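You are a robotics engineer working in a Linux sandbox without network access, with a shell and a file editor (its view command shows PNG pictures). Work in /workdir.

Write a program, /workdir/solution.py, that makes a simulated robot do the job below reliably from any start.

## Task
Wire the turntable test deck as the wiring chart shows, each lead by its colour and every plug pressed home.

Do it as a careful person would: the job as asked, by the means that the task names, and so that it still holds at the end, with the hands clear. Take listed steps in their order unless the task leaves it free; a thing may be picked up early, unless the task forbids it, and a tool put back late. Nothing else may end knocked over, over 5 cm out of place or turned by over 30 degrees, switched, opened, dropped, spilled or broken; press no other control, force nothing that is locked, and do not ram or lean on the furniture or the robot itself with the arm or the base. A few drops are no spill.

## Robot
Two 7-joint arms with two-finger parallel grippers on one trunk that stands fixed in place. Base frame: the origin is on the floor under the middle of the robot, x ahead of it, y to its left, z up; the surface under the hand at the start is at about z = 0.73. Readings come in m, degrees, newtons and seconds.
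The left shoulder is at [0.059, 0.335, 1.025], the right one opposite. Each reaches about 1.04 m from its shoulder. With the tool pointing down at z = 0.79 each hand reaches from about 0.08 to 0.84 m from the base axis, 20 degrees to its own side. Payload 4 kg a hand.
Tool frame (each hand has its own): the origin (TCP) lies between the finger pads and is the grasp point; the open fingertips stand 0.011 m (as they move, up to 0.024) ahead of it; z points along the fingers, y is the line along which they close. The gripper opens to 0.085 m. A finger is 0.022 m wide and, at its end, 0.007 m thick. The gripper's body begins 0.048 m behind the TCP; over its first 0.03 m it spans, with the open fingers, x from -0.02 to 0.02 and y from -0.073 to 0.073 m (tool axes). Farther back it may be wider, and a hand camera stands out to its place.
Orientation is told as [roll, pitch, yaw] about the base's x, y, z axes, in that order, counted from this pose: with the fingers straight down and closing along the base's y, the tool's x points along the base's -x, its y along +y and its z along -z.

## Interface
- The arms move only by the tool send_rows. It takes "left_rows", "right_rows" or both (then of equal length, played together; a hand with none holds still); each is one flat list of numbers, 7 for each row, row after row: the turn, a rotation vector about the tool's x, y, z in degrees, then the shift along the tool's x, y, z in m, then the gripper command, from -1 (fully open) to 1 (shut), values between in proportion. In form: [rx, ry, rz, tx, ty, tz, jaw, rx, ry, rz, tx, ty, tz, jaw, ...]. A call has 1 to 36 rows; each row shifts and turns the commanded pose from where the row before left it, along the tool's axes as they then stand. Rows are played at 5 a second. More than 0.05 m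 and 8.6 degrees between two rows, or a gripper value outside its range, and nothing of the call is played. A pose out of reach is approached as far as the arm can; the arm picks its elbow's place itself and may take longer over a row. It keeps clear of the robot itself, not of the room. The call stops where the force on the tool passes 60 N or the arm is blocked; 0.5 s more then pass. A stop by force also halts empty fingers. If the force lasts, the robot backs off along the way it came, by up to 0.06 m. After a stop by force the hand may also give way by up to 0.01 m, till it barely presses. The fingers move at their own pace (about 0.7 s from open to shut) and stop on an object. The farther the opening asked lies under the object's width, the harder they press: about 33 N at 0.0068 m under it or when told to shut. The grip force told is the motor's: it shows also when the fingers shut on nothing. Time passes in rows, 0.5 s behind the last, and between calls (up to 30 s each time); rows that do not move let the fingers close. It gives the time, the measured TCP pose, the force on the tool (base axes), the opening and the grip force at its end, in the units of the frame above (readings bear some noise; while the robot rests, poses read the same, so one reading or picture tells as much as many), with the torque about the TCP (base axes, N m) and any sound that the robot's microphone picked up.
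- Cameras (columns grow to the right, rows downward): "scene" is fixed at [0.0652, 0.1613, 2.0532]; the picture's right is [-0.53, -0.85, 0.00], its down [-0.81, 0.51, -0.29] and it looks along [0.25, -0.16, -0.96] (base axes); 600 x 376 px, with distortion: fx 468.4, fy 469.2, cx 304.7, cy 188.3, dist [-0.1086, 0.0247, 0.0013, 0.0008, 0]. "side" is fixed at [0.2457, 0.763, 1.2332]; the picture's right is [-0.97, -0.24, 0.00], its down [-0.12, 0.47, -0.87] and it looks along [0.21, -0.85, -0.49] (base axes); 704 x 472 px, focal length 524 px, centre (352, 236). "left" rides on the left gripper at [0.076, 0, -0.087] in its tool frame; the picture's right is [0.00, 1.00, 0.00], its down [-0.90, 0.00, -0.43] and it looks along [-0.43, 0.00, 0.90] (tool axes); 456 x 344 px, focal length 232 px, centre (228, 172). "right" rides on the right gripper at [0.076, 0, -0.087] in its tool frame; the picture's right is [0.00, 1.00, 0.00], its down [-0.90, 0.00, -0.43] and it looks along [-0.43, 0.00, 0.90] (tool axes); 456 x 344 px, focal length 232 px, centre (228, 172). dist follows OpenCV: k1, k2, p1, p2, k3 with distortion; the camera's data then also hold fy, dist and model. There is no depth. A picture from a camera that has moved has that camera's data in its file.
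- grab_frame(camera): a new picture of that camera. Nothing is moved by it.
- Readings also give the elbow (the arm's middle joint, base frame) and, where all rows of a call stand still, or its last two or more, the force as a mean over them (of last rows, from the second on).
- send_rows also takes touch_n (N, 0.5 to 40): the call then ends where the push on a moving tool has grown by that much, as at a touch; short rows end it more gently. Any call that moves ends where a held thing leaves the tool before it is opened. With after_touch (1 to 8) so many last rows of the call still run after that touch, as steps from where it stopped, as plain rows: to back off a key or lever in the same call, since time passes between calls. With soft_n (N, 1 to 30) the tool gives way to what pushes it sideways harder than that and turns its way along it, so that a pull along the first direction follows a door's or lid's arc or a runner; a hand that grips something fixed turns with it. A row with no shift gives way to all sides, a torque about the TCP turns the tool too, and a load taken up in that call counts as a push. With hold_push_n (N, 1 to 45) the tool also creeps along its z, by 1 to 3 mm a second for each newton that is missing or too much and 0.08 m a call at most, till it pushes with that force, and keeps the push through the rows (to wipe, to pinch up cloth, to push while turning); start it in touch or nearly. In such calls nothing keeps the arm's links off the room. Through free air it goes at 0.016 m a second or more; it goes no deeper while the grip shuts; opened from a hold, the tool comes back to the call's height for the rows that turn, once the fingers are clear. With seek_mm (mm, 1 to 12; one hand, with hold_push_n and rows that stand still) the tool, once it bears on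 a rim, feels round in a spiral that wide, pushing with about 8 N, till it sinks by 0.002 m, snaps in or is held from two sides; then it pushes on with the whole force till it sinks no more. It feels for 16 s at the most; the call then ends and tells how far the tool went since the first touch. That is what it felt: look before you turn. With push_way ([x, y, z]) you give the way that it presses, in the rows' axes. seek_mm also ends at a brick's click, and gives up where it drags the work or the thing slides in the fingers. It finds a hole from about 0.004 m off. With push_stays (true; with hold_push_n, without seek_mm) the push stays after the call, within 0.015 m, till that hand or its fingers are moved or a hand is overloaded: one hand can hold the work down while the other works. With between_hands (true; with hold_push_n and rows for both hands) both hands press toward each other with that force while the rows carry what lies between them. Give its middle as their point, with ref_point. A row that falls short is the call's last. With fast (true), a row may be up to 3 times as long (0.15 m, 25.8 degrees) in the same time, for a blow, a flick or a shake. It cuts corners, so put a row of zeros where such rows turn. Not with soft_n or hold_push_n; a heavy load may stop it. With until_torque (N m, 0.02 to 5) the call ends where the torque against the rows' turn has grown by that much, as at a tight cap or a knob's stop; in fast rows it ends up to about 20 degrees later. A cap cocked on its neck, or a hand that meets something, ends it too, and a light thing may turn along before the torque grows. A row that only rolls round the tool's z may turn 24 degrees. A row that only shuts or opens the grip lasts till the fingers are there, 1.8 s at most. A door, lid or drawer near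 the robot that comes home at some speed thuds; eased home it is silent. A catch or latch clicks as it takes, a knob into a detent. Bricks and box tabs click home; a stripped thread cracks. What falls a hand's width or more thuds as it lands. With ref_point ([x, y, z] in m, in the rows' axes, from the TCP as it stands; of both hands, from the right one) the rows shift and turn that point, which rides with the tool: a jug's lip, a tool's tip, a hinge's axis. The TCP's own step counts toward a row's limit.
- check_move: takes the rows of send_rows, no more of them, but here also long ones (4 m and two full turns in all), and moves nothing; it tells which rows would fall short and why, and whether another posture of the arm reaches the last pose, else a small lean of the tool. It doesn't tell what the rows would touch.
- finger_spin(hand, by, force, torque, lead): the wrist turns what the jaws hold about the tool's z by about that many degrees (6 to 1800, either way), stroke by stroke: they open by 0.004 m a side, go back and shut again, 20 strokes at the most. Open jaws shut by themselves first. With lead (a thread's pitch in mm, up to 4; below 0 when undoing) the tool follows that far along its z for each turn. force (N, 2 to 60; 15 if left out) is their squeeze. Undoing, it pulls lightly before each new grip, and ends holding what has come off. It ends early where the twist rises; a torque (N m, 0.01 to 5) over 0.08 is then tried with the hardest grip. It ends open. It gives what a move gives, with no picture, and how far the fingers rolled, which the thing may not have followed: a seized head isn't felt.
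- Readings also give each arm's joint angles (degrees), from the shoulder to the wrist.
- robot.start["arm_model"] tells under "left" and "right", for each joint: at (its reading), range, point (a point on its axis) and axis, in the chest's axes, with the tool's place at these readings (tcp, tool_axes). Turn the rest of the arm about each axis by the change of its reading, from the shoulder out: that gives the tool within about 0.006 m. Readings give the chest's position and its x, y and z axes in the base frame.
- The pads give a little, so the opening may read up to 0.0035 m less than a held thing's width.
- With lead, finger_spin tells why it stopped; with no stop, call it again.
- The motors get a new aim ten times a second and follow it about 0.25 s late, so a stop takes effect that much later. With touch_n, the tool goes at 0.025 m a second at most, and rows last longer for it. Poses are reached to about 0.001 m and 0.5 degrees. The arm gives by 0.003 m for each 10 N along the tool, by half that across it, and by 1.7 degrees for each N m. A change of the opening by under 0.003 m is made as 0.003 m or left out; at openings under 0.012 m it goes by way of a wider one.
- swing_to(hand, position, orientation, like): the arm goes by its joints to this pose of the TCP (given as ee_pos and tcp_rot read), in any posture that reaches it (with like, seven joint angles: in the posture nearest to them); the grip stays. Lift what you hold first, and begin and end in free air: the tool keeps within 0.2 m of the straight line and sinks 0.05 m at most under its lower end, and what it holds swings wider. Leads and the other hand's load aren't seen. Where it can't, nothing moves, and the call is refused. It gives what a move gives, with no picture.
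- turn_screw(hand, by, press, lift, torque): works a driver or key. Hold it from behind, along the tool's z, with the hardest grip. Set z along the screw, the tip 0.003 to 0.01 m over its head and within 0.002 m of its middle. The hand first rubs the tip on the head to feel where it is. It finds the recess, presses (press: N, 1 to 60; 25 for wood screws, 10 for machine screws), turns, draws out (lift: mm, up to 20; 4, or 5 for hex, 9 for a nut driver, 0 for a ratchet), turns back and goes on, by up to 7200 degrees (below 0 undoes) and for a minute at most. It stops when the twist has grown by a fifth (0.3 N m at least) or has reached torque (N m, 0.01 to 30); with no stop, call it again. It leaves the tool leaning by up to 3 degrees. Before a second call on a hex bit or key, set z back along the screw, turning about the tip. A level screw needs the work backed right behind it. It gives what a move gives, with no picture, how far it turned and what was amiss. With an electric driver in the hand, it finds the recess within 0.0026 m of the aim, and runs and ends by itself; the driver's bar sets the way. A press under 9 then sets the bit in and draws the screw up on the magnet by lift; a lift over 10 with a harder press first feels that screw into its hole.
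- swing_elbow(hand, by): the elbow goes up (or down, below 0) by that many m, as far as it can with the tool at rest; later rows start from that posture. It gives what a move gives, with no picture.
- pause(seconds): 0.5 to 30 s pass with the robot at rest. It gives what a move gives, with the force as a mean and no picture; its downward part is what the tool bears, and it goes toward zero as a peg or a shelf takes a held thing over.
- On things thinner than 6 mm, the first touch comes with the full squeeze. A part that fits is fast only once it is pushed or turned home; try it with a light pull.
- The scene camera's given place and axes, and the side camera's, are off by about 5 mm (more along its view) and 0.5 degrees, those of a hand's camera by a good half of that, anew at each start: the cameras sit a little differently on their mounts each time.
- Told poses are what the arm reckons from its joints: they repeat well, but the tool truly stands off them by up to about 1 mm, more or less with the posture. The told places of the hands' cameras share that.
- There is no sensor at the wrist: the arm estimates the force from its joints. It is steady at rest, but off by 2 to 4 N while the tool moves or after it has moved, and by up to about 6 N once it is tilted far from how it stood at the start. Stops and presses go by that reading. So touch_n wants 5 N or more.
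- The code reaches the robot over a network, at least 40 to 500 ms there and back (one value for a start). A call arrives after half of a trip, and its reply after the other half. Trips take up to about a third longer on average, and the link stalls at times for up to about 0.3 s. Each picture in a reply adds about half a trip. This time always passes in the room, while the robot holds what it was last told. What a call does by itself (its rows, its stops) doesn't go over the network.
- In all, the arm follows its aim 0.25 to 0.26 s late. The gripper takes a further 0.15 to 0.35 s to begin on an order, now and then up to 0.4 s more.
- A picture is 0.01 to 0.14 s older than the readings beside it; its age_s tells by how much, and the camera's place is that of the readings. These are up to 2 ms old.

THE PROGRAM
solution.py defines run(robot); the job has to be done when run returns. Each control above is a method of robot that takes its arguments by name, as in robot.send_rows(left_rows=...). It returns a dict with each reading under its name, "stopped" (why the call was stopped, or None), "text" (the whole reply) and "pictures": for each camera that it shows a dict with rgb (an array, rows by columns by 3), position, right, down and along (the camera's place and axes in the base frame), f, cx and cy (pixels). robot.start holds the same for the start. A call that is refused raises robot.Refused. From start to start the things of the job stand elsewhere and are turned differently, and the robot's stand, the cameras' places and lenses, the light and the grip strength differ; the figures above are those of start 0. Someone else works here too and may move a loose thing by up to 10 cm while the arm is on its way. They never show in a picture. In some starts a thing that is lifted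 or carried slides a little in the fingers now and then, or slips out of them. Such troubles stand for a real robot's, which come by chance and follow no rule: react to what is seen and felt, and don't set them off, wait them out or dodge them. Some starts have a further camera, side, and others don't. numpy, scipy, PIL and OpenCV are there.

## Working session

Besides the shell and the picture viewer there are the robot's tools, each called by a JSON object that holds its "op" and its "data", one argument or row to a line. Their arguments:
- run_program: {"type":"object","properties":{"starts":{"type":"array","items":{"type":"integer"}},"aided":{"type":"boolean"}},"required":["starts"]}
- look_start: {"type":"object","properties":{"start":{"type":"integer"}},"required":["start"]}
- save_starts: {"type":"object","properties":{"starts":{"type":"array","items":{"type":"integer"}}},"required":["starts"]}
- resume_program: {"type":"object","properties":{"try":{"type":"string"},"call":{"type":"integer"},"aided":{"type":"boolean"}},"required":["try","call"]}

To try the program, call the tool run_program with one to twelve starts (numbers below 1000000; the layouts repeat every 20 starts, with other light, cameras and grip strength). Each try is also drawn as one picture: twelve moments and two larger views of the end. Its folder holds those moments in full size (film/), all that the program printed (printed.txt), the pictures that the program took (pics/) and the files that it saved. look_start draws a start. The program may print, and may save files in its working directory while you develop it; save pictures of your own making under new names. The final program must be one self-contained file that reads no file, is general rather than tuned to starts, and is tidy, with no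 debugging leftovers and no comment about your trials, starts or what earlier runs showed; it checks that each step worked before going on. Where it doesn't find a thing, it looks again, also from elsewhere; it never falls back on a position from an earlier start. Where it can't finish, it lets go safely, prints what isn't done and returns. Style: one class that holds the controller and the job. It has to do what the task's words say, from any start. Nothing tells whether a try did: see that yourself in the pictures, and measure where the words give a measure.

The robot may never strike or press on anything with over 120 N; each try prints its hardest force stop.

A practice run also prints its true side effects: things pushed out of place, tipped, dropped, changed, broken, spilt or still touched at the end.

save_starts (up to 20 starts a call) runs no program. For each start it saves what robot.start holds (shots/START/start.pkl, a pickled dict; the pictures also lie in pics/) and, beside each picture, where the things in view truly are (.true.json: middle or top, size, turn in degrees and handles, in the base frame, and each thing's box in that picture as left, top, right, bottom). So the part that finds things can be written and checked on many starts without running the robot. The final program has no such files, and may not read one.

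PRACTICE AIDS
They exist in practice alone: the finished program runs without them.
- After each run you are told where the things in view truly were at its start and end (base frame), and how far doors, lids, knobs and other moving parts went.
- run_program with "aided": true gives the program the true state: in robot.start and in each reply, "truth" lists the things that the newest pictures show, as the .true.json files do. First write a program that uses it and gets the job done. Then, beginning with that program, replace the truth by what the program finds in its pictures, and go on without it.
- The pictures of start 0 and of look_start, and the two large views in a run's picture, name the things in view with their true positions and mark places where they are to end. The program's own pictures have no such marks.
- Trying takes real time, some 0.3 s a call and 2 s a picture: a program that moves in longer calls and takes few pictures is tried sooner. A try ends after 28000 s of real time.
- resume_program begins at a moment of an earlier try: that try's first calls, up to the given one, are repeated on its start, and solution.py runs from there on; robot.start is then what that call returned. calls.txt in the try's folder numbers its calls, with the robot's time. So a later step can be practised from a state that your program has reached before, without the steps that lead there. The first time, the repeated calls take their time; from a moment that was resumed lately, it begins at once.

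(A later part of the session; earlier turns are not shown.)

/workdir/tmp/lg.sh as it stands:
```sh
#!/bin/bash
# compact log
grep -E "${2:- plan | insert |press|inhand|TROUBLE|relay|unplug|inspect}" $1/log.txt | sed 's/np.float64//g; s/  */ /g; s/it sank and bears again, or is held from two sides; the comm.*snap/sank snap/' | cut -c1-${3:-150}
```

{"op": "run_program", "data": {
  "starts": [321,324,326,327,331,334,335,337,338,339],
  "aided": true
}}

```text
start 321: the program ran to its end; ended at 1331 s after 739 calls; force stops 1, the hardest at 70 N; side effects: none; picture: runs/021_start321/film.png
truly, at the start (base frame, m): black lead middle [0.398, -0.215, 0.734]; black plug middle [0.358, -0.127, 0.736], turned -124.0 degrees; black plug middle [0.334, -0.164, 0.736], turned -124.0 degrees; red lead middle [0.401, 0.231, 0.733]; red plug middle [0.309, 0.246, 0.736], turned -86.0 degrees; red plug middle [0.312, 0.202, 0.736], turned -86.0 degrees; yellow lead middle [0.443, 0.144, 0.733]; yellow plug middle [0.349, 0.146, 0.736], turned -78.0 degrees; yellow plug middle [0.358, 0.103, 0.736], turned -78.0 degrees; blue lead middle [0.438, -0.253, 0.733]; blue plug middle [0.348, -0.228, 0.736], turned -92.0 degrees; blue plug middle [0.346, -0.272, 0.736], turned -92.0 degrees; wiring chart middle [0.717, -0.004, 0.863], turned -80.0 degrees
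truly, at the end (base frame, m): black lead middle [0.521, 0.086, 0.803]; black plug middle [0.454, 0.055, 0.767], turned 164.0 degrees; black plug middle [0.544, 0.058, 0.767], turned -76.0 degrees; red lead middle [0.571, -0.067, 0.796]; red plug middle [0.544, -0.013, 0.767], turned 104.0 degrees; red plug middle [0.527, -0.095, 0.767], turned -31.0 degrees; yellow lead middle [0.496, -0.149, 0.847]; yellow plug middle [0.527, -0.135, 0.767], turned -59.0 degrees; yellow plug middle [0.454, -0.175, 0.767], turned 45.0 degrees; blue lead middle [0.478, -0.03, 0.839]; blue plug middle [0.454, 0.014, 0.767], turned 153.0 degrees; blue plug middle [0.454, -0.075, 0.767], turned 74.0 degrees; circuit board middle [0.369, -0.635, 0.742], turned -92.0 degrees; rack hook middle [0.442, 0.612, 0.762], turned -90.0 degrees; display lens middle [0.369, -0.5, 0.737], turned -85.0 degrees; charred cover middle [0.489, 0.72, 0.762], turned -90.0 degrees
The red lead needs another go: the fingers are 0.0 mm apart, so they hold no plug.
The yellow lead needs another go: the left hand fell short.
The yellow lead needs another go: the fingers are 0.0 mm apart, so they hold no plug.
The deck is wired as the chart shows.

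start 324: the program ran to its end; ended at 1567 s after 918 calls; force stops 0; side effects: none; picture: runs/021_start324/film.png
truly, at the start (base frame, m): black lead middle [0.404, -0.086, 0.733]; black plug middle [0.335, -0.022, 0.736], turned -122.0 degrees; black plug middle [0.314, -0.06, 0.736], turned -118.0 degrees; red lead middle [0.523, 0.427, 0.733]; red plug middle [0.433, 0.453, 0.736], turned -93.0 degrees; red plug middle [0.431, 0.409, 0.736], turned -93.0 degrees; yellow lead middle [0.382, 0.214, 0.734]; yellow plug middle [0.323, 0.193, 0.736], turned -91.0 degrees; yellow plug middle [0.322, 0.149, 0.736], turned -91.0 degrees; blue lead middle [0.475, -0.199, 0.733]; blue plug middle [0.391, -0.157, 0.736], turned -103.0 degrees; blue plug middle [0.381, -0.2, 0.736], turned -103.0 degrees; wiring chart middle [0.788, 0.048, 0.863], turned -78.0 degrees; display lens middle [0.369, -0.35, 0.737], turned -85.0 degrees; scrap tray middle [0.469, 0.615, 0.742], turned -90.0 degrees
truly, at the end (base frame, m): black lead middle [0.491, 0.187, 0.78]; black plug middle [0.544, 0.208, 0.767], turned -16.0 degrees; black plug middle [0.454, 0.205, 0.767], turned -121.0 degrees; red lead middle [0.553, 0.111, 0.779]; red plug middle [0.544, 0.136, 0.767], turned 75.0 degrees; red plug middle [0.527, 0.055, 0.767], turned 63.0 degrees; yellow lead middle [0.468, 0.028, 0.793]; yellow plug middle [0.454, -0.025, 0.767], turned -121.0 degrees; yellow plug middle [0.527, 0.015, 0.767], turned -14.0 degrees; blue lead middle [0.482, 0.125, 0.843]; blue plug middle [0.454, 0.075, 0.767], turned -74.0 degrees; blue plug middle [0.453, 0.165, 0.767], turned 120.0 degrees; circuit board middle [0.369, -0.485, 0.742], turned -92.0 degrees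; rack hook middle [0.442, 0.762, 0.762], turned -90.0 degrees; scrap tray middle [0.469, 0.615, 0.742], turned -90.0 degrees; display lens middle [0.369, -0.35, 0.737], turned -85.0 degrees
The red lead needs another go: the fingers are 0.0 mm apart, so they hold no plug.
The red lead needs another go: the plug did not go home in OUT.
The red lead needs another go: the fingers are 0.0 mm apart, so they hold no plug.
The deck is wired as the chart shows.

start 326: the program ran to its end; ended at 1793 s after 988 calls; force stops 0; side effects: none; picture: runs/021_start326/film.png
truly, at the start (base frame, m): black lead middle [0.383, -0.099, 0.733]; black plug middle [0.317, -0.033, 0.736], turned -92.0 degrees; black plug middle [0.316, -0.077, 0.736], turned -92.0 degrees; red lead middle [0.391, 0.262, 0.733]; red plug middle [0.321, 0.325, 0.736], turned -119.0 degrees; red plug middle [0.3, 0.286, 0.736], turned -119.0 degrees; yellow lead middle [0.419, 0.201, 0.734]; yellow plug middle [0.349, 0.212, 0.736], turned -115.0 degrees; yellow plug middle [0.33, 0.172, 0.736], turned -115.0 degrees; blue lead middle [0.535, -0.307, 0.733]; blue plug middle [0.444, -0.286, 0.736], turned -89.0 degrees; blue plug middle [0.444, -0.33, 0.736], turned -89.0 degrees; wiring chart middle [0.774, -0.022, 0.863], turned -100.0 degrees; display lens middle [0.369, -0.4, 0.737], turned -85.0 degrees; backing plate middle [0.554, -0.505, 0.736], turned -88.0 degrees
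truly, at the end (base frame, m): black lead middle [0.492, 0.123, 0.802]; black plug middle [0.544, 0.158, 0.767], turned 58.0 degrees; black plug middle [0.454, 0.155, 0.767], turned -60.0 degrees; red lead middle [0.549, 0.062, 0.829]; red plug middle [0.527, 0.005, 0.767], turned -29.0 degrees; red plug middle [0.544, 0.086, 0.767], turned -14.0 degrees; yellow lead middle [0.457, -0.024, 0.798]; yellow plug middle [0.454, -0.075, 0.767], turned -75.0 degrees; yellow plug middle [0.527, -0.035, 0.767], turned 17.0 degrees; blue lead middle [0.5, 0.076, 0.814]; blue plug middle [0.453, 0.115, 0.767], turned -59.0 degrees; blue plug middle [0.454, 0.025, 0.767], turned -76.0 degrees; circuit board middle [0.369, -0.535, 0.742], turned -92.0 degrees; rack hook middle [0.442, 0.712, 0.762], turned -90.0 degrees; scrap tray middle [0.469, 0.565, 0.742], turned -90.0 degrees; display lens middle [0.369, -0.4, 0.737], turned -85.0 degrees
The red lead needs another go: the fingers are 0.0 mm apart, so they hold no plug.
The red lead needs another go: the plug did not go home in OUT.
The black lead needs another go: the plug did not go home in IN.
The black lead needs another go: the fingers are 0.0 mm apart, so they hold no plug.
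The black lead needs another go: the fingers did not get down to the plug.
The deck is wired as the chart shows.

start 327: the program ran to its end; ended at 1286 s after 692 calls; force stops 0; side effects: none; picture: runs/021_start327/film.png
truly, at the start (base frame, m): black lead middle [0.391, -0.251, 0.733]; black plug middle [0.328, -0.182, 0.736], turned -125.0 degrees; black plug middle [0.303, -0.219, 0.736], turned -122.0 degrees; red lead middle [0.499, 0.363, 0.733]; red plug middle [0.406, 0.374, 0.736], turned -83.0 degrees; red plug middle [0.411, 0.331, 0.736], turned -83.0 degrees; yellow lead middle [0.352, 0.139, 0.742]; yellow plug middle [0.307, 0.133, 0.736], turned -113.0 degrees; yellow plug middle [0.29, 0.092, 0.736], turned -113.0 degrees; blue lead middle [0.354, -0.258, 0.734]; blue plug middle [0.266, -0.291, 0.736], turned -55.0 degrees; blue plug middle [0.29, -0.328, 0.736], turned -56.0 degrees; wiring chart middle [0.683, -0.047, 0.863], turned -106.0 degrees; display lens middle [0.319, -0.45, 0.737], turned -85.0 degrees
truly, at the end (base frame, m): black lead middle [0.45, 0.099, 0.849]; black plug middle [0.494, 0.108, 0.767], turned -62.0 degrees; black plug middle [0.403, 0.105, 0.767], turned 135.0 degrees; red lead middle [0.472, -0.033, 0.791]; red plug middle [0.494, 0.036, 0.767], turned -89.0 degrees; red plug middle [0.477, -0.045, 0.767], turned 90.0 degrees; yellow lead middle [0.448, -0.111, 0.78]; yellow plug middle [0.404, -0.125, 0.767], turned 136.0 degrees; yellow plug middle [0.477, -0.085, 0.767], turned -165.0 degrees; blue lead middle [0.436, 0.009, 0.818]; blue plug middle [0.404, 0.065, 0.767], turned -30.0 degrees; blue plug middle [0.404, -0.025, 0.767], turned -165.0 degrees; circuit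 board middle [0.319, -0.585, 0.742], turned -92.0 degrees; rack hook middle [0.392, 0.662, 0.762], turned -90.0 degrees; display lens middle [0.319, -0.45, 0.737], turned -85.0 degrees; scrap tray middle [0.419, 0.515, 0.742], turned -90.0 degrees
The yellow lead needs another go: the fingers are 0.0 mm apart, so they hold no plug.
The blue lead needs another go: the fingers are 0.0 mm apart, so they hold no plug.
The deck is wired as the chart shows.

start 331: the program ran to its end; ended at 1639 s after 850 calls; force stops 0; side effects: none; picture: runs/021_start331/film.png
truly, at the start (base frame, m): black lead middle [0.434, -0.233, 0.733]; black plug middle [0.338, -0.238, 0.736], turned -59.0 degrees; black plug middle [0.361, -0.276, 0.736], turned -59.0 degrees; red lead middle [0.344, 0.171, 0.733]; red plug middle [0.258, 0.196, 0.736], turned -102.0 degrees; red plug middle [0.249, 0.153, 0.736], turned -102.0 degrees; yellow lead middle [0.498, 0.128, 0.733]; yellow plug middle [0.43, 0.189, 0.736], turned -122.0 degrees; yellow plug middle [0.406, 0.152, 0.736], turned -122.0 degrees; blue lead middle [0.336, -0.322, 0.733]; blue plug middle [0.251, -0.282, 0.736], turned -102.0 degrees; blue plug middle [0.242, -0.325, 0.736], turned -102.0 degrees; wiring chart middle [0.666, 0.057, 0.863], turned -94.0 degrees; display lens middle [0.319, -0.5, 0.737], turned -85.0 degrees
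truly, at the end (base frame, m): black lead middle [0.476, 0.09, 0.799]; black plug middle [0.404, 0.055, 0.767], turned -149.0 degrees; black plug middle [0.494, 0.058, 0.767], turned -75.0 degrees; red lead middle [0.526, -0.072, 0.812]; red plug middle [0.494, -0.014, 0.767], turned 164.0 degrees; red plug middle [0.476, -0.095, 0.768], turned -105.0 degrees; yellow lead middle [0.45, -0.182, 0.832]; yellow plug middle [0.477, -0.135, 0.767], turned -44.0 degrees; yellow plug middle [0.404, -0.175, 0.767], turned 108.0 degrees; blue lead middle [0.369, -0.018, 0.79]; blue plug middle [0.404, -0.075, 0.767], turned -166.0 degrees; blue plug middle [0.404, 0.015, 0.767], turned 31.0 degrees; circuit board middle [0.319, -0.635, 0.742], turned -92.0 degrees; rack hook middle [0.392, 0.612, 0.762], turned -90.0 degrees; display lens middle [0.319, -0.5, 0.737], turned -85.0 degrees; snap rivet middle [0.412, 0.765, 0.759], turned -90.0 degrees
The black lead needs another go: the fingers are 0.0 mm apart, so they hold no plug.
The black lead needs another go: the fingers are 0.0 mm apart, so they hold no plug.
The blue lead needs another go: the fingers are 2.1 mm apart, so they hold no plug.
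The blue lead needs another go: the socket is out of reach.
The blue lead needs another go: the socket is out of reach.
The blue lead needs another go: the socket is out of reach.
The deck is wired as the chart shows.

start 334: the program ran to its end; ended at 1495 s after 842 calls; force stops 0; side effects: none; picture: runs/021_start334/film.png
truly, at the start (base frame, m): black lead middle [0.414, -0.132, 0.733]; black plug middle [0.318, -0.121, 0.736], turned -75.0 degrees; black plug middle [0.33, -0.164, 0.736], turned -75.0 degrees; red lead middle [0.389, 0.293, 0.733]; red plug middle [0.306, 0.337, 0.736], turned -104.0 degrees; red plug middle [0.295, 0.294, 0.736], turned -104.0 degrees; yellow lead middle [0.379, 0.165, 0.738]; yellow plug middle [0.327, 0.168, 0.736], turned -120.0 degrees; yellow plug middle [0.306, 0.13, 0.736], turned -120.0 degrees; blue lead middle [0.453, -0.284, 0.733]; blue plug middle [0.359, -0.281, 0.736], turned -78.0 degrees; blue plug middle [0.368, -0.324, 0.736], turned -78.0 degrees; scrap tray middle [0.469, 0.565, 0.742], turned -90.0 degrees; wiring chart middle [0.75, 0.059, 0.863], turned -74.0 degrees; display lens middle [0.369, -0.4, 0.737], turned -85.0 degrees
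truly, at the end (base frame, m): black lead middle [0.511, 0.2, 0.82]; black plug middle [0.544, 0.158, 0.767], turned -61.0 degrees; black plug middle [0.454, 0.155, 0.767], turned 121.0 degrees; red lead middle [0.566, 0.058, 0.84]; red plug middle [0.544, 0.086, 0.767], turned -44.0 degrees; red plug middle [0.526, 0.005, 0.767], turned -149.0 degrees; yellow lead middle [0.503, -0.074, 0.785]; yellow plug middle [0.527, -0.035, 0.767], turned 31.0 degrees; yellow plug middle [0.454, -0.075, 0.767], turned -137.0 degrees; blue lead middle [0.499, 0.074, 0.812]; blue plug middle [0.454, 0.115, 0.767], turned -59.0 degrees; blue plug middle [0.453, 0.025, 0.767], turned -76.0 degrees; circuit board middle [0.369, -0.535, 0.742], turned -92.0 degrees; rack hook middle [0.442, 0.712, 0.762], turned -90.0 degrees; scrap tray middle [0.469, 0.565, 0.742], turned -90.0 degrees; display lens middle [0.369, -0.4, 0.737], turned -85.0 degrees
Looking again: the sockets were not found.
The yellow lead needs another go: the fingers are 0.0 mm apart, so they hold no plug.
The yellow lead needs another go: the fingers are 0.0 mm apart, so they hold no plug.
The blue lead needs another go: the plug did not go home in B.
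The deck is wired as the chart shows.

start 335: the program ran to its end; ended at 1297 s after 811 calls; force stops 0; side effects: none; picture: runs/021_start335/film.png
truly, at the start (base frame, m): black lead middle [0.605, -0.222, 0.733]; black plug middle [0.512, -0.234, 0.736], turned -69.0 degrees; black plug middle [0.528, -0.275, 0.736], turned -69.0 degrees; red lead middle [0.586, 0.346, 0.733]; red plug middle [0.494, 0.36, 0.736], turned -86.0 degrees; red plug middle [0.497, 0.317, 0.736], turned -86.0 degrees; yellow lead middle [0.426, 0.171, 0.733]; yellow plug middle [0.357, 0.227, 0.736], turned -126.0 degrees; yellow plug middle [0.332, 0.191, 0.736], turned -126.0 degrees; blue lead middle [0.455, -0.336, 0.733]; blue plug middle [0.365, -0.309, 0.736], turned -93.0 degrees; blue plug middle [0.363, -0.353, 0.736], turned -93.0 degrees; wiring chart middle [0.769, 0.073, 0.863], turned -94.0 degrees; scrap tray middle [0.469, 0.515, 0.742], turned -90.0 degrees; display lens middle [0.369, -0.45, 0.737], turned -85.0 degrees
truly, at the end (base frame, m): black lead middle [0.522, 0.139, 0.795]; black plug middle [0.454, 0.106, 0.767], turned -136.0 degrees; black plug middle [0.543, 0.108, 0.767], turned -89.0 degrees; red lead middle [0.542, -0.016, 0.783]; red plug middle [0.526, -0.045, 0.767], turned -58.0 degrees; red plug middle [0.544, 0.036, 0.767], turned -90.0 degrees; yellow lead middle [0.496, -0.085, 0.783]; yellow plug middle [0.454, -0.124, 0.767], turned -151.0 degrees; yellow plug middle [0.527, -0.085, 0.767], turned 108.0 degrees; blue lead middle [0.465, 0.03, 0.851]; blue plug middle [0.454, -0.025, 0.767], turned -1.0 degrees; blue plug middle [0.453, 0.065, 0.767], turned -148.0 degrees; circuit board middle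 [0.369, -0.585, 0.742], turned -92.0 degrees; rack hook middle [0.442, 0.662, 0.762], turned -90.0 degrees; display lens middle [0.369, -0.45, 0.737], turned -85.0 degrees; scrap tray middle [0.469, 0.515, 0.742], turned -90.0 degrees
The yellow lead needs another go: the fingers are 0.0 mm apart, so they hold no plug.
The blue lead needs another go: the fingers are 0.0 mm apart, so they hold no plug.
The deck is wired as the chart shows.

start 337: the program ran to its end; ended at 1954 s after 951 calls; force stops 0; side effects: none; picture: runs/021_start337/film.png
truly, at the start (base frame, m): black lead middle [0.441, -0.156, 0.733]; black plug middle [0.382, -0.082, 0.736], turned -101.0 degrees; black plug middle [0.373, -0.125, 0.736], turned -101.0 degrees; red lead middle [0.589, 0.217, 0.733]; red plug middle [0.502, 0.252, 0.736], turned -98.0 degrees; red plug middle [0.496, 0.209, 0.736], turned -99.0 degrees; yellow lead middle [0.486, 0.195, 0.733]; yellow plug middle [0.4, 0.231, 0.736], turned -100.0 degrees; yellow plug middle [0.392, 0.188, 0.736], turned -100.0 degrees; blue lead middle [0.459, -0.314, 0.733]; blue plug middle [0.379, -0.265, 0.736], turned -108.0 degrees; blue plug middle [0.366, -0.307, 0.736], turned -108.0 degrees; display lens middle [0.419, -0.45, 0.737], turned -85.0 degrees; backing plate middle [0.604, -0.555, 0.736], turned -88.0 degrees
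truly, at the end (base frame, m): black lead middle [0.553, 0.144, 0.787]; black plug middle [0.504, 0.105, 0.767], turned 1.0 degrees; black plug middle [0.594, 0.108, 0.767], turned 74.0 degrees; red lead middle [0.628, -0.023, 0.801]; red plug middle [0.594, 0.036, 0.767], turned -149.0 degrees; red plug middle [0.576, -0.045, 0.767], turned -91.0 degrees; yellow lead middle [0.549, -0.061, 0.811]; yellow plug middle [0.504, -0.125, 0.767], turned -105.0 degrees; yellow plug middle [0.577, -0.085, 0.767], turned -57.0 degrees; blue lead middle [0.525, 0.04, 0.798]; blue plug middle [0.504, 0.065, 0.767], turned 30.0 degrees; blue plug middle [0.504, -0.025, 0.767], turned -137.0 degrees; circuit board middle [0.419, -0.585, 0.742], turned -92.0 degrees; rack hook middle [0.492, 0.662, 0.762], turned -90.0 degrees; display lens middle [0.419, -0.45, 0.737], turned -85.0 degrees; scrap tray middle [0.519, 0.515, 0.742], turned -90.0 degrees
The black lead needs another go: the fingers are 0.0 mm apart, so they hold no plug.
The black lead needs another go: the fingers are 0.0 mm apart, so they hold no plug.
The black lead needs another go: the socket is out of reach.
The deck is wired as the chart shows.

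start 338: the program ran to its end; ended at 1456 s after 728 calls; force stops 0; side effects: none; picture: runs/021_start338/film.png
truly, at the start (base frame, m): black lead middle [0.378, -0.176, 0.734]; black plug middle [0.303, -0.128, 0.736], turned -73.0 degrees; black plug middle [0.315, -0.17, 0.736], turned -73.0 degrees; red lead middle [0.504, 0.311, 0.733]; red plug middle [0.433, 0.373, 0.736], turned -119.0 degrees; red plug middle [0.414, 0.334, 0.736], turned -115.0 degrees; yellow lead middle [0.516, 0.233, 0.733]; yellow plug middle [0.421, 0.231, 0.736], turned -79.0 degrees; yellow plug middle [0.435, 0.19, 0.736], turned -73.0 degrees; blue lead middle [0.449, -0.314, 0.733]; blue plug middle [0.367, -0.268, 0.736], turned -106.0 degrees; blue plug middle [0.355, -0.311, 0.736], turned -106.0 degrees; wiring chart middle [0.681, -0.126, 0.863], turned -89.0 degrees; scrap tray middle [0.419, 0.515, 0.742], turned -90.0 degrees; cable tie carton middle [0.839, 0.38, 0.75], turned -94.0 degrees; display lens middle [0.319, -0.45, 0.737], turned -85.0 degrees
truly, at the end (base frame, m): black lead middle [0.427, 0.122, 0.837]; black plug middle [0.494, 0.108, 0.767], turned 134.0 degrees; black plug middle [0.404, 0.105, 0.767], turned 88.0 degrees; red lead middle [0.515, -0.022, 0.809]; red plug middle [0.494, 0.036, 0.767], turned -14.0 degrees; red plug middle [0.477, -0.045, 0.767], turned 166.0 degrees; yellow lead middle [0.448, -0.11, 0.847]; yellow plug middle [0.477, -0.085, 0.767], turned -42.0 degrees; yellow plug middle [0.404, -0.125, 0.767], turned 45.0 degrees; blue lead middle [0.44, 0.018, 0.827]; blue plug middle [0.404, -0.025, 0.767], turned -150.0 degrees; blue plug middle [0.404, 0.065, 0.767], turned -58.0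 degrees; circuit board middle [0.319, -0.585, 0.742], turned -92.0 degrees; rack hook middle [0.392, 0.662, 0.762], turned -90.0 degrees; display lens middle [0.319, -0.45, 0.737], turned -85.0 degrees; scrap tray middle [0.419, 0.515, 0.742], turned -90.0 degrees
The black lead needs another go: the plug did not go home in L.
The black lead needs another go: the fingers are 0.0 mm apart, so they hold no plug.
The black lead needs another go: the fingers are 0.0 mm apart, so they hold no plug.
The deck is wired as the chart shows.

start 339: the program ran to its end; ended at 2747 s after 1439 calls; force stops 0; side effects: none; picture: runs/021_start339/film.png
truly, at the start (base frame, m): black lead middle [0.323, -0.093, 0.733]; black plug middle [0.25, -0.033, 0.736], turned -91.0 degrees; black plug middle [0.249, -0.077, 0.736], turned -91.0 degrees; red lead middle [0.457, 0.411, 0.733]; red plug middle [0.363, 0.414, 0.736], turned -78.0 degrees; red plug middle [0.372, 0.371, 0.736], turned -78.0 degrees; yellow lead middle [0.37, 0.207, 0.733]; yellow plug middle [0.287, 0.209, 0.736], turned -94.0 degrees; yellow plug middle [0.283, 0.165, 0.736], turned -94.0 degrees; blue lead middle [0.418, -0.273, 0.733]; blue plug middle [0.332, -0.235, 0.736], turned -100.0 degrees; blue plug middle [0.324, -0.279, 0.736], turned -100.0 degrees; wiring chart middle [0.765, 0.041, 0.863], turned -87.0 degrees; scrap tray middle [0.419, 0.565, 0.742], turned -90.0 degrees; display lens middle [0.319, -0.4, 0.737], turned -85.0 degrees; relay carton middle [0.844, -0.32, 0.755], turned -87.0 degrees
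truly, at the end (base frame, m): black lead middle [0.438, 0.118, 0.789]; black plug middle [0.494, 0.158, 0.767], turned 165.0 degrees; black plug middle [0.404, 0.155, 0.767], turned -134.0 degrees; red lead middle [0.51, 0.043, 0.78]; red plug middle [0.477, 0.005, 0.767], turned -42.0 degrees; red plug middle [0.494, 0.086, 0.767], turned -74.0 degrees; yellow lead middle [0.199, 0.044, 0.608]; yellow plug middle [0.198, 0.051, 0.453], turned 99.0 degrees; yellow plug middle [0.203, 0.079, 0.738], turned -108.0 degrees; blue lead middle [0.433, 0.086, 0.788]; blue plug middle [0.404, 0.025, 0.767], turned -120.0 degrees; blue plug middle [0.404, 0.115, 0.767], turned -57.0 degrees; circuit board middle [0.319, -0.535, 0.742], turned -92.0 degrees; rack hook middle [0.392, 0.712, 0.762], turned -90.0 degrees; scrap tray middle [0.419, 0.565, 0.742], turned -90.0 degrees; display lens middle [0.319, -0.4, 0.737], turned -85.0 degrees
The black lead needs another go: the fingers are 0.0 mm apart, so they hold no plug.
The yellow lead needs another go: the fingers are 0.0 mm apart, so they hold no plug.
The yellow lead needs another go: the socket is out of reach.
The yellow lead needs another go: the right hand was stopped: stopped in row 11 (right hand): the held thing left the tool; the commanded pose is now the measured one.
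The yellow lead needs another go: no plug was found.
The yellow lead needs another go: no plug was found.
The yellow lead needs another go: no plug was found.
The yellow lead needs another go: no plug was found.
The yellow lead needs another go: no plug was found.
The yellow lead needs another go: no plug was found.
The yellow lead needs another go: no plug was found.
The yellow lead needs another go: no plug was found.
The yellow lead needs another go: no plug was found.
The yellow lead needs another go: no plug was found.
The yellow lead needs another go: no plug was found.
The yellow lead needs another go: no plug was found.
The yellow lead needs another go: no plug was found.
The yellow lead needs another go: no plug was found.
The yellow lead needs another go: no plug was found.
The yellow lead needs another go: no plug was found.
The yellow lead needs another go: no plug was found.
The yellow lead needs another go: no plug was found.
The yellow lead needs another go: no plug was found.
The yellow lead needs another go: no plug was found.
Not done: the yellow plug is not home in A; the yellow plug is not home in NO.
```

```bash
cd /workdir && R="plan|insert|press|push|inhand|hover|inspect|heard|higher|laying|TROUBLE|INJECT|relay|unplug|short|retrace|found"; tmp/lg.sh runs/021_start339 "$R" 200 | sed -n '/plan yellow/,$p' | grep -v -E "found (blue)" | head -48
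```

```text
[724 992] plan yellow NO 150 right 52 0.028 60 7.85
[736 1000] hover [ 0.2 0.6 -0. 0. 0.2] 0.92 err [ 0.3 -0.2 0.9] yaw -0 tilt 90
[742 1007] insert right NO 150 60 52.0 
[764 1049] INJECT drop yellow first 3 0.78 [ 0.206 0.075 1.007 67.716 60.049]
[770 1062] TROUBLE yellow the fingers are 0.0 mm apart, so they hold no plug
[803 1104] found yellow [([0.23, 0.142, 0.738, 0.132, 153.77], 0.84)]
[827 1131] inspect yellow [ 0.2288 0.1415 0.7373 -1.6273 156.4001] [0.85, 0.65] err [-0.7 -0.5 0.4] yaw 0 tilt 93
[838 1147] plan yellow NO -140 right 58 0.028 -240 7.06
[849 1156] hover [ 1.1 0.4 -0. 0. -0.7] 0.92 err [ 0.5 -0.1 0.4] yaw -0 tilt 93
[855 1162] TROUBLE yellow the socket is out of reach
[855 1165] retrace
[896 1212] found yellow [([0.229, 0.142, 0.738, 0.018, 152.366], 0.85), ([0.88, -0.058, 0.738, 0.026, 22.891], 0.27)]
[920 1237] inspect yellow [ 0.2281 0.1425 0.7379 -6.0458 156.1714] [0.84, 0.65] err [-0.4 -0.5 0.5] yaw 0 tilt 96
[932 1260] laying [ 0.249 0.069 0.736 0. 35. ] True 0
[932 1260] relay yellow right 60 180
[945 1267] hover [0.8 0.5 0. 0. 0.2] 0.92 err [0.4 0. 0.5] yaw 0 tilt 96
[1002 1338] found yellow [([0.252, 0.067, 0.739, 2.493, 40.182], 0.8)]
[1024 1363] inspect yellow [ 0.2513 0.0661 0.7376 2.3744 39.7158] [0.86, 0.67] err [ 1.5 -0.1 -0.6] yaw 7 tilt 87
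[1032 1378] plan yellow NO -80 right 52 0.028 15 8.19
[1044 1387] hover [-0.6 -0.2 0. -0. -0.6] 0.93 err [ 0.9 -0.3 -0.6] yaw 6 tilt 87
[1054 1401] insert right NO -80 15 51.9 
[1066 1431] heard thud
[1066 1431] TROUBLE yellow the right hand was stopped: stopped in row 11 (right hand): the held thing left the tool; the commanded pose is now the measured one
[1097 1469] found yellow []
[1128 1497] found yellow []
[1128 1499] found yellow []
[1138 1505] TROUBLE yellow no plug was found
[1159 1522] found yellow []
[1189 1548] found yellow []
[1189 1550] found yellow []
[1203 1559] TROUBLE yellow no plug was found
[1228 1579] found yellow []
[1256 1604] found yellow []
[1256 1606] found yellow []
[1265 1611] TROUBLE yellow no plug was found
[1286 1629] found yellow []
[1315 1653] found yellow [([0.888, -0.083, 0.738, 0.212, 14.553], 0.34)]
[1315 1654] found yellow []
[1327 1662] TROUBLE yellow no plug was found
[1352 1682] found yellow []
[1369 1696] inspect blue [ 0.33 -0.28 0.7359 0.0451 350.3564] [0.92, 0.65] err [ 1. -0.2 -0.1] yaw 0 tilt 90
[1369 1697] inspect blue [ 0.3376 -0.2366 0.7358 -0.0589 350.3123] [0.92, 0.66] err [ 0.7 -0.7 -0.2] yaw 0 tilt 90
[1378 1708] plan blue B -80 right 45 0.028 -30 4.52
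[1387 1713] hover [-0.2 -0.2 0. 0.1 -0.2] 0.93 err [ 0.5 -0.8 -0.2] yaw 0 tilt 90
[1393 1718] insert right B -80 -30 45.0 
[1421 1765] inhand err [ 0.1 -0.2 0.9] yaw -1 tilt 1
[1427 1774] heard snap
[1427 1774] press B snap [0.3 0.1 0.3] -9.8 0.0011 it sank and bears again, or is held fro
```

```bash
cd /workdir && R="plan|insert|press|push|inhand|hover|inspect|heard|higher|laying|TROUBLE|INJECT|relay|unplug|short|retrace|pinch|proud"; tmp/lg.sh runs/021_start331 "$R" 170 | sed -n '/inspect blue/,$p' | head -70; head -8 runs/021_start334/log.txt | cut -c1-200
```

```text
[1042 1391] inspect blue [ 0.2557 -0.2829 0.7362 0.0001 348.7542] [0.92, 0.67] err [-0.2 0.1 0.2] yaw 1 tilt 90
[1042 1392] inspect blue [ 0.2469 -0.3261 0.736 0.0277 348.8443] [0.92, 0.67] err [ 0. -0.1 -0. ] yaw 1 tilt 90
[1052 1408] plan blue B -120 right 45 0.028 -75 4.9
[1062 1414] hover [ 0.3 -0.3 0. -0. -0.3] 0.94 err [ 0.1 -0.2 0.2] yaw 0 tilt 90
[1068 1424] insert right B -120 -75 44.7 
[1098 1489] inhand err [ 0. -0.6 0.9] yaw 0 tilt 5
[1104 1500] heard snap
[1104 1500] press B snap [0.2 0.1 1.4] -9.1 0.0022 it sank and bears again, or is held fro
[1112 1508] proud B 0.0
[1112 1508] pinch B 0.38 true z 0 tilt 0
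[1160 1549] inspect blue [ 0.289 -0.2699 0.7385 8.8477 55.44 ] [0.91, 0.73] err [0.2 1.1 0.8] yaw 0 tilt 80
[1168 1556] plan blue N None left 52 0.028 30 2.18
[1176 1561] hover [-1.1 -1.1 -0. 0. -0.1] 0.94 err [-0.9 -0. 0.8] yaw 0 tilt 80
[1182 1567] insert left N None 30 51.9 0.0
[1194 1590] TROUBLE blue the fingers are 2.1 mm apart, so they hold no plug
[1200 1605] heard thud
[1248 1647] inspect blue [ 0.3267 -0.0472 0.7434 29.7281 240.3056] [0.92, 0.77] err [-0.1 -0.4 -0.1] yaw -23 tilt 60
[1262 1659] plan blue N None left 45 0.028 30 4.09
[1270 1665] hover [-0.8 0.2 0. -0. -0.2] 0.93 err [-0.9 -0.2 -0.1] yaw -23 tilt 60
[1277 1670] TROUBLE blue the socket is out of reach
[1277 1670] retrace
[1329 1715] inspect blue [ 0.3264 -0.0473 0.7428 27.0561 243.3576] [0.92, 0.76] err [-0.7 -0.4 0.5] yaw -16 tilt 62
[1343 1728] plan blue N None left 39 0.028 30 4.23
[1353 1734] hover [-0.8 0.4 -0. -0. -0.3] 0.94 err [-1.4 0. 0.5] yaw -16 tilt 62
[1359 1738] TROUBLE blue the socket is out of reach
[1359 1738] retrace
[1413 1783] inspect blue [ 0.3262 -0.0472 0.7425 26.489 244.5304] [0.92, 0.75] err [ 0.1 -0.2 0.3] yaw -13 tilt 62
[1428 1795] plan blue N None left 52 0.028 30 4.33
[1436 1800] hover [-1.2 0.4 -0. 0. 0.5] 0.94 err [-1.2 0.3 0.3] yaw -13 tilt 62
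[1442 1805] TROUBLE blue the socket is out of reach
[1442 1805] retrace
[1501 1852] inspect blue [ 0.3256 -0.0467 0.7421 26.0189 245.0946] [0.92, 0.76] err [-0.5 0.3 -0.1] yaw -12 tilt 63
[1515 1862] plan blue N None left 58 0.028 30 4.99
[1524 1867] hover [-1.1 0.2 0. 0. 0.1] 0.94 err [-1.6 0.6 -0.1] yaw -12 tilt 63
[1530 1872] insert left N None 30 58.0 0.0
[1546 1906] inhand err [-0.2 -0.4 0.3] yaw -2 tilt 1
[1565 1950] press N None [0.8 0.2 5.7] 1.1 0.0085 
[1572 1964] heard snap
[1572 1964] push N True [-0.4, 0.6, -0.4] 0.0
[1572 1964] higher N
[1580 1980] push N False [-6.3, 4.5, 34.7] 16.9
[1590 1995] proud N 1.25
[1590 1995] pinch N 0.06 true z 0 tilt 1
[11 15] swing right 0.095
[20 27] swing left 0.238
[48 62] TROUBLE the sockets were not found
[85 104] swing left 0.079
[107 130] calibrated 67 0.6258301753840527 [0.49927202 0.04057677 0.0016582 ]
[114 139] chart [0.65527202 0.03257677 0.27925268] 0.7266498951256051
[121 144] swing right 0.105
[144 171] found red [([0.301, 0.294, 0.736, 0.911, 346.186], 0.86), ([0.312, 0.337, 0.737, 0.494, 345.868], 0.85)]
```

```bash
cd /workdir && R="plan|insert|press|push|inhand|hover|inspect|higher|TROUBLE|INJECT|relay|unplug|short|retrace"; for s in 324 326 334 338 321; do echo "== $s"; tmp/lg.sh runs/021_start$s "$R" 150 | grep -B9 -E "did not go home|fell short|did not get down" | sed 's/it sank and.*//' ; done
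```

```text
== 324
[203 278] inspect red [ 0.4359 0.3676 0.737 0.1076 326.0483] [0.87, 0.67] err [ 0.8 -0.6 1. ] yaw -1 tilt 90
[213 291] plan red OUT -170 left 45 0.028 -60 6.54
[220 297] hover [-0.3 -0. -0. 0. 0.3] 0.92 err [ 0.5 -0.6 1. ] yaw -1 tilt 90
[225 303] insert left OUT -170 -60 45.0 
[252 369] inhand err [-0.4 1. 0.8] yaw 0 tilt 1
[270 413] press OUT None [-4.1 5.1 5.4] -1.4 0.0073 
[276 426] push OUT False [-12.3, 9.5, 36.8] 18.6
[288 454] press OUT None [-4.1 6.9 -7.9] -4.2 -0.0064 
[290 459] push OUT False [-6.5, 6.3, 29.3] 14.8
[295 471] TROUBLE red the plug did not go home in OUT
== 326
[299 386] inspect red [ 0.6708 0.2906 0.7378 0.0462 180.1199] [0.91, 0.72] err [-0.2 -0.4 -0.3] yaw -1 tilt 90
[312 401] inspect red [0.5422 0.3403 0.7369 0.8074 0.9964] [0.86, 0.63] err [1.2 0.2 0.8] yaw -24 tilt 90
[318 409] plan red OUT 50 left 58 0.028 0 6.24
[325 415] hover [-0.8 0.1 0. 0. 0.1] 0.94 err [0.4 0.3 0.8] yaw -24 tilt 90
[330 421] insert left OUT 50 0 58.1 
[357 486] inhand err [-2.2 -0.6 0.1] yaw -1 tilt 12
[375 527] press OUT None [-7. 0.8 1.5] -0.4 0.0043 
[381 541] push OUT False [-8.4, 4.5, 35.1] 20.4
[397 582] press OUT None [-14.1 -0.8 -17.7] -2.0 -0.0152 
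[402 594] TROUBLE red the plug did not go home in OUT
--
[732 1066] inhand err [-0.3 -0.7 0.1] yaw 0 tilt 5
[749 1100] press IN None [-2.9 -0.4 5.7] -1.3 0.0075 
[755 1114] push IN False [-1.5, 0.4, 4.0] 0.0
[755 1114] higher IN
[762 1126] push IN False [-10.4, 2.4, 32.4] 16.1
[786 1181] press IN None [-3.2 -0.9 -7.1] -3.9 -0.0002 
[793 1195] push IN False [-9.1, 4.1, 33.4] 16.6
[795 1199] higher IN
[802 1210] push IN False [-9.3, 3.5, 32.7] 17.7
[807 1222] TROUBLE black the plug did not go home in IN
--
[876 1310] inspect black [ 0.5828 0.306 0.7375 1.4132 326.0411] [0.61, 0.68] err [-2.3 0.8 0.3] yaw 2 tilt 86
[884 1321] plan black L 30 left 58 0.028 30 4.66
[890 1325] hover [-0.4 0.1 0. 0.1 1.6] 0.66 err [ 4.3 0.9 -1.2] yaw -6 tilt 71
[896 1333] insert left L 30 30 58.4 
[920 1395] INJECT drop black first 4 0.92 [ 0.472 0.165 0.834 88.653 30.036]
[926 1401] TROUBLE black the fingers are 0.0 mm apart, so they hold no plug
[1005 1487] inspect black [ 0.6414 0.2476 0.7364 -0.0294 216.9928] [0.72, 0.65] err [0.4 0.7 0.4] yaw -5 tilt 90
[1015 1498] plan black IN 150 left 45 0.028 225 4.25
[1024 1504] hover [ 0.2 -0.5 -0. -0. -2.9] 0.8 err [-0.2 1. 0.4] yaw -19 tilt 90
[1027 1509] TROUBLE black the fingers did not get down to the plug
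== 334
[1061 1472] inhand err [-0.3 0.9 0.4] yaw 0 tilt 0
[1078 1510] press B None [-2.2 0.2 5.9] -0.5 0.009 
[1085 1521] push B False [-11.8, -0.5, 32.0] 19.5
[1087 1523] higher B
[1094 1533] push B False [-10.3, -4.0, 29.7] 16.7
[1110 1560] press B None [-1.2 0.5 -6.7] -7.6 0.0001 
[1112 1562] push B False [-6.3, -3.6, 28.9] 17.0
[1113 1565] higher B
[1121 1574] push B False [-7.4, -4.3, 29.7] 16.9
[1126 1584] TROUBLE blue the plug did not go home in B
== 338
[457 645] press IN snap [-0.3 -0.1 -0.1] -7.1 0.0017 
[526 713] inspect black [ 0.2869 0.0995 0.7358 -0.2577 6.9408] [0.78, 0.63] err [-1. -0.1 -0.1] yaw 35 tilt 90
[540 726] plan black L None left 52 0.028 45 1.04
[547 732] hover [0.1 0.3 0. 0.1 0.1] 0.84 err [-1. 0.2 -0.1] yaw 35 tilt 90
[553 753] insert left L None 45 51.9 0.0
[567 783] inhand err [ 3.6 3.3 -2.6] yaw 0 tilt 15
[576 804] press L None [-8.4 3.7 -0.9] -2.5 0.0009 
[588 831] press L None [-2.6 -7.5 1.9] -1.2 0.0039 
[591 836] push L False [-0.9, 1.7, 2.8] 0.0
[595 845] TROUBLE black the plug did not go home in L
== 321
[812 1179] plan yellow A None left 58 0.028 0 2.28
[818 1185] hover [-0.9 0.4 -0. 0. -0.8] 0.94 err [-1. 0.6 0.3] yaw 0 tilt 78
[824 1191] insert left A None 0 58.0 0.0
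[834 1216] inhand err [-0.4 0.2 0.7] yaw 1 tilt 1
[852 1255] press A None [-1.3 0.3 6.4] -1.8 0.0081 
[858 1267] push A False [-0.5, 1.1, 4.4] 0.0
[871 1295] press A None [-2.7 -0.3 4.1] -9.4 0.0051 
[874 1300] push A False [-0.5, 2.9, 5.6] 0.0
[877 1307] short [ 0.432 -0.175 0.796 -58.1 0.145] [-1.5 -0.5 26.1] [-0.8, 1.4, 4.1] [69.8, 59.9, -14.7, 90.8, 90.9, 69.9, 33.9]
[877 1307] TROUBLE yellow the left hand fell short
```

```bash
cd /workdir && ls runs/021_start334/pics | head -30; cat tmp/off.py; cat tmp/hv.py
```

```text
000_left.json
000_left.png
000_right.json
000_right.png
000_scene.json
000_scene.png
000_side.json
000_side.png
002_left.json
002_left.png
004_right.json
004_right.png
020_right.json
020_right.png
023_right.json
023_right.png
027_right.json
027_right.png
031_right.json
031_right.png
033_left.json
033_left.png
036_right.json
036_right.png
042_left.json
042_left.png
046_left.json
046_left.png
049_left.json
049_left.png
import sys,json,glob,pickle,numpy as np,cv2
sys.path.insert(0,'/workdir/dev')
from types import SimpleNamespace
class Fake:
    class Refused(Exception): pass
    def __init__(s,n=0): s.start=pickle.load(open(f'shots/{n}/start.pkl','rb'))
def view(f):
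    p=json.load(open(f.replace('.png','.json')));rgb=cv2.imread(f)[:,:,::-1]
    return mk(dict(p,rgb=rgb),'left' if 'left' in f else 'right')
def mk(p,hand):
    u,_,v=np.linalg.svd(np.array([p['right'],p['down'],p['along']]).T)
    return SimpleNamespace(hand=hand,rgb=np.asarray(p['rgb'],np.float32),axes=u@v,place=np.array(p['position']),f=p['f'],tints=None,gap=0.085,centre=np.array([p['cx'],p['cy']])-.5)
def loadv(w,f):
    _,V,st,T=pickle.load(open(f,'rb'))
    w.mount,w.deck,w.chart=st['mount'],st['deck'],st['chart'];w.seated=dict(st['seated']);w.bench_colour=dict(st['bench']);w.map_bench()
    return [SimpleNamespace(**dict(v,rgb=v['rgb'].astype('f4'))) for v in V],st,T
import sys; sys.path.insert(0,'tmp')
from off import *
import importlib,os; core=importlib.import_module(os.environ.get("M","core"))
w=core.DeckWiring(Fake()); w.note=lambda *a:print(*a)
rows=[]
for f in sys.argv[2:]:
    V,st,T=loadv(w,f); c=st['colour']
    ims=[]
    P=[t for t in T if t['name']==c+' plug']
    t=min(P,key=lambda t:np.linalg.norm(w.project(V[0],np.array(t['centre']))-[228,150])+1000*(t['centre'][2]>0.76))
    for v in V:
        u,r=w.project(v,np.array(t['centre']))
        M=np.array([[3,0,125-3*u],[0,3,125-3*r]],float)
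        for I in (v.rgb,np.dstack([w.tints(v)[c]*255]*3)):
            ims.append(cv2.warpAffine(I,M,(250,250),flags=cv2.INTER_CUBIC).clip(0,255).astype('u1')[::-1,::-1])
    ims=ims[:4] if len(ims)>2 else ims+[0*ims[0]]*2
    rows.append(np.hstack(ims)); print(f,t['centre'],t['tilt'],t['yaw'])
cv2.imwrite(sys.argv[1],np.vstack(rows)[...,::-1])
```

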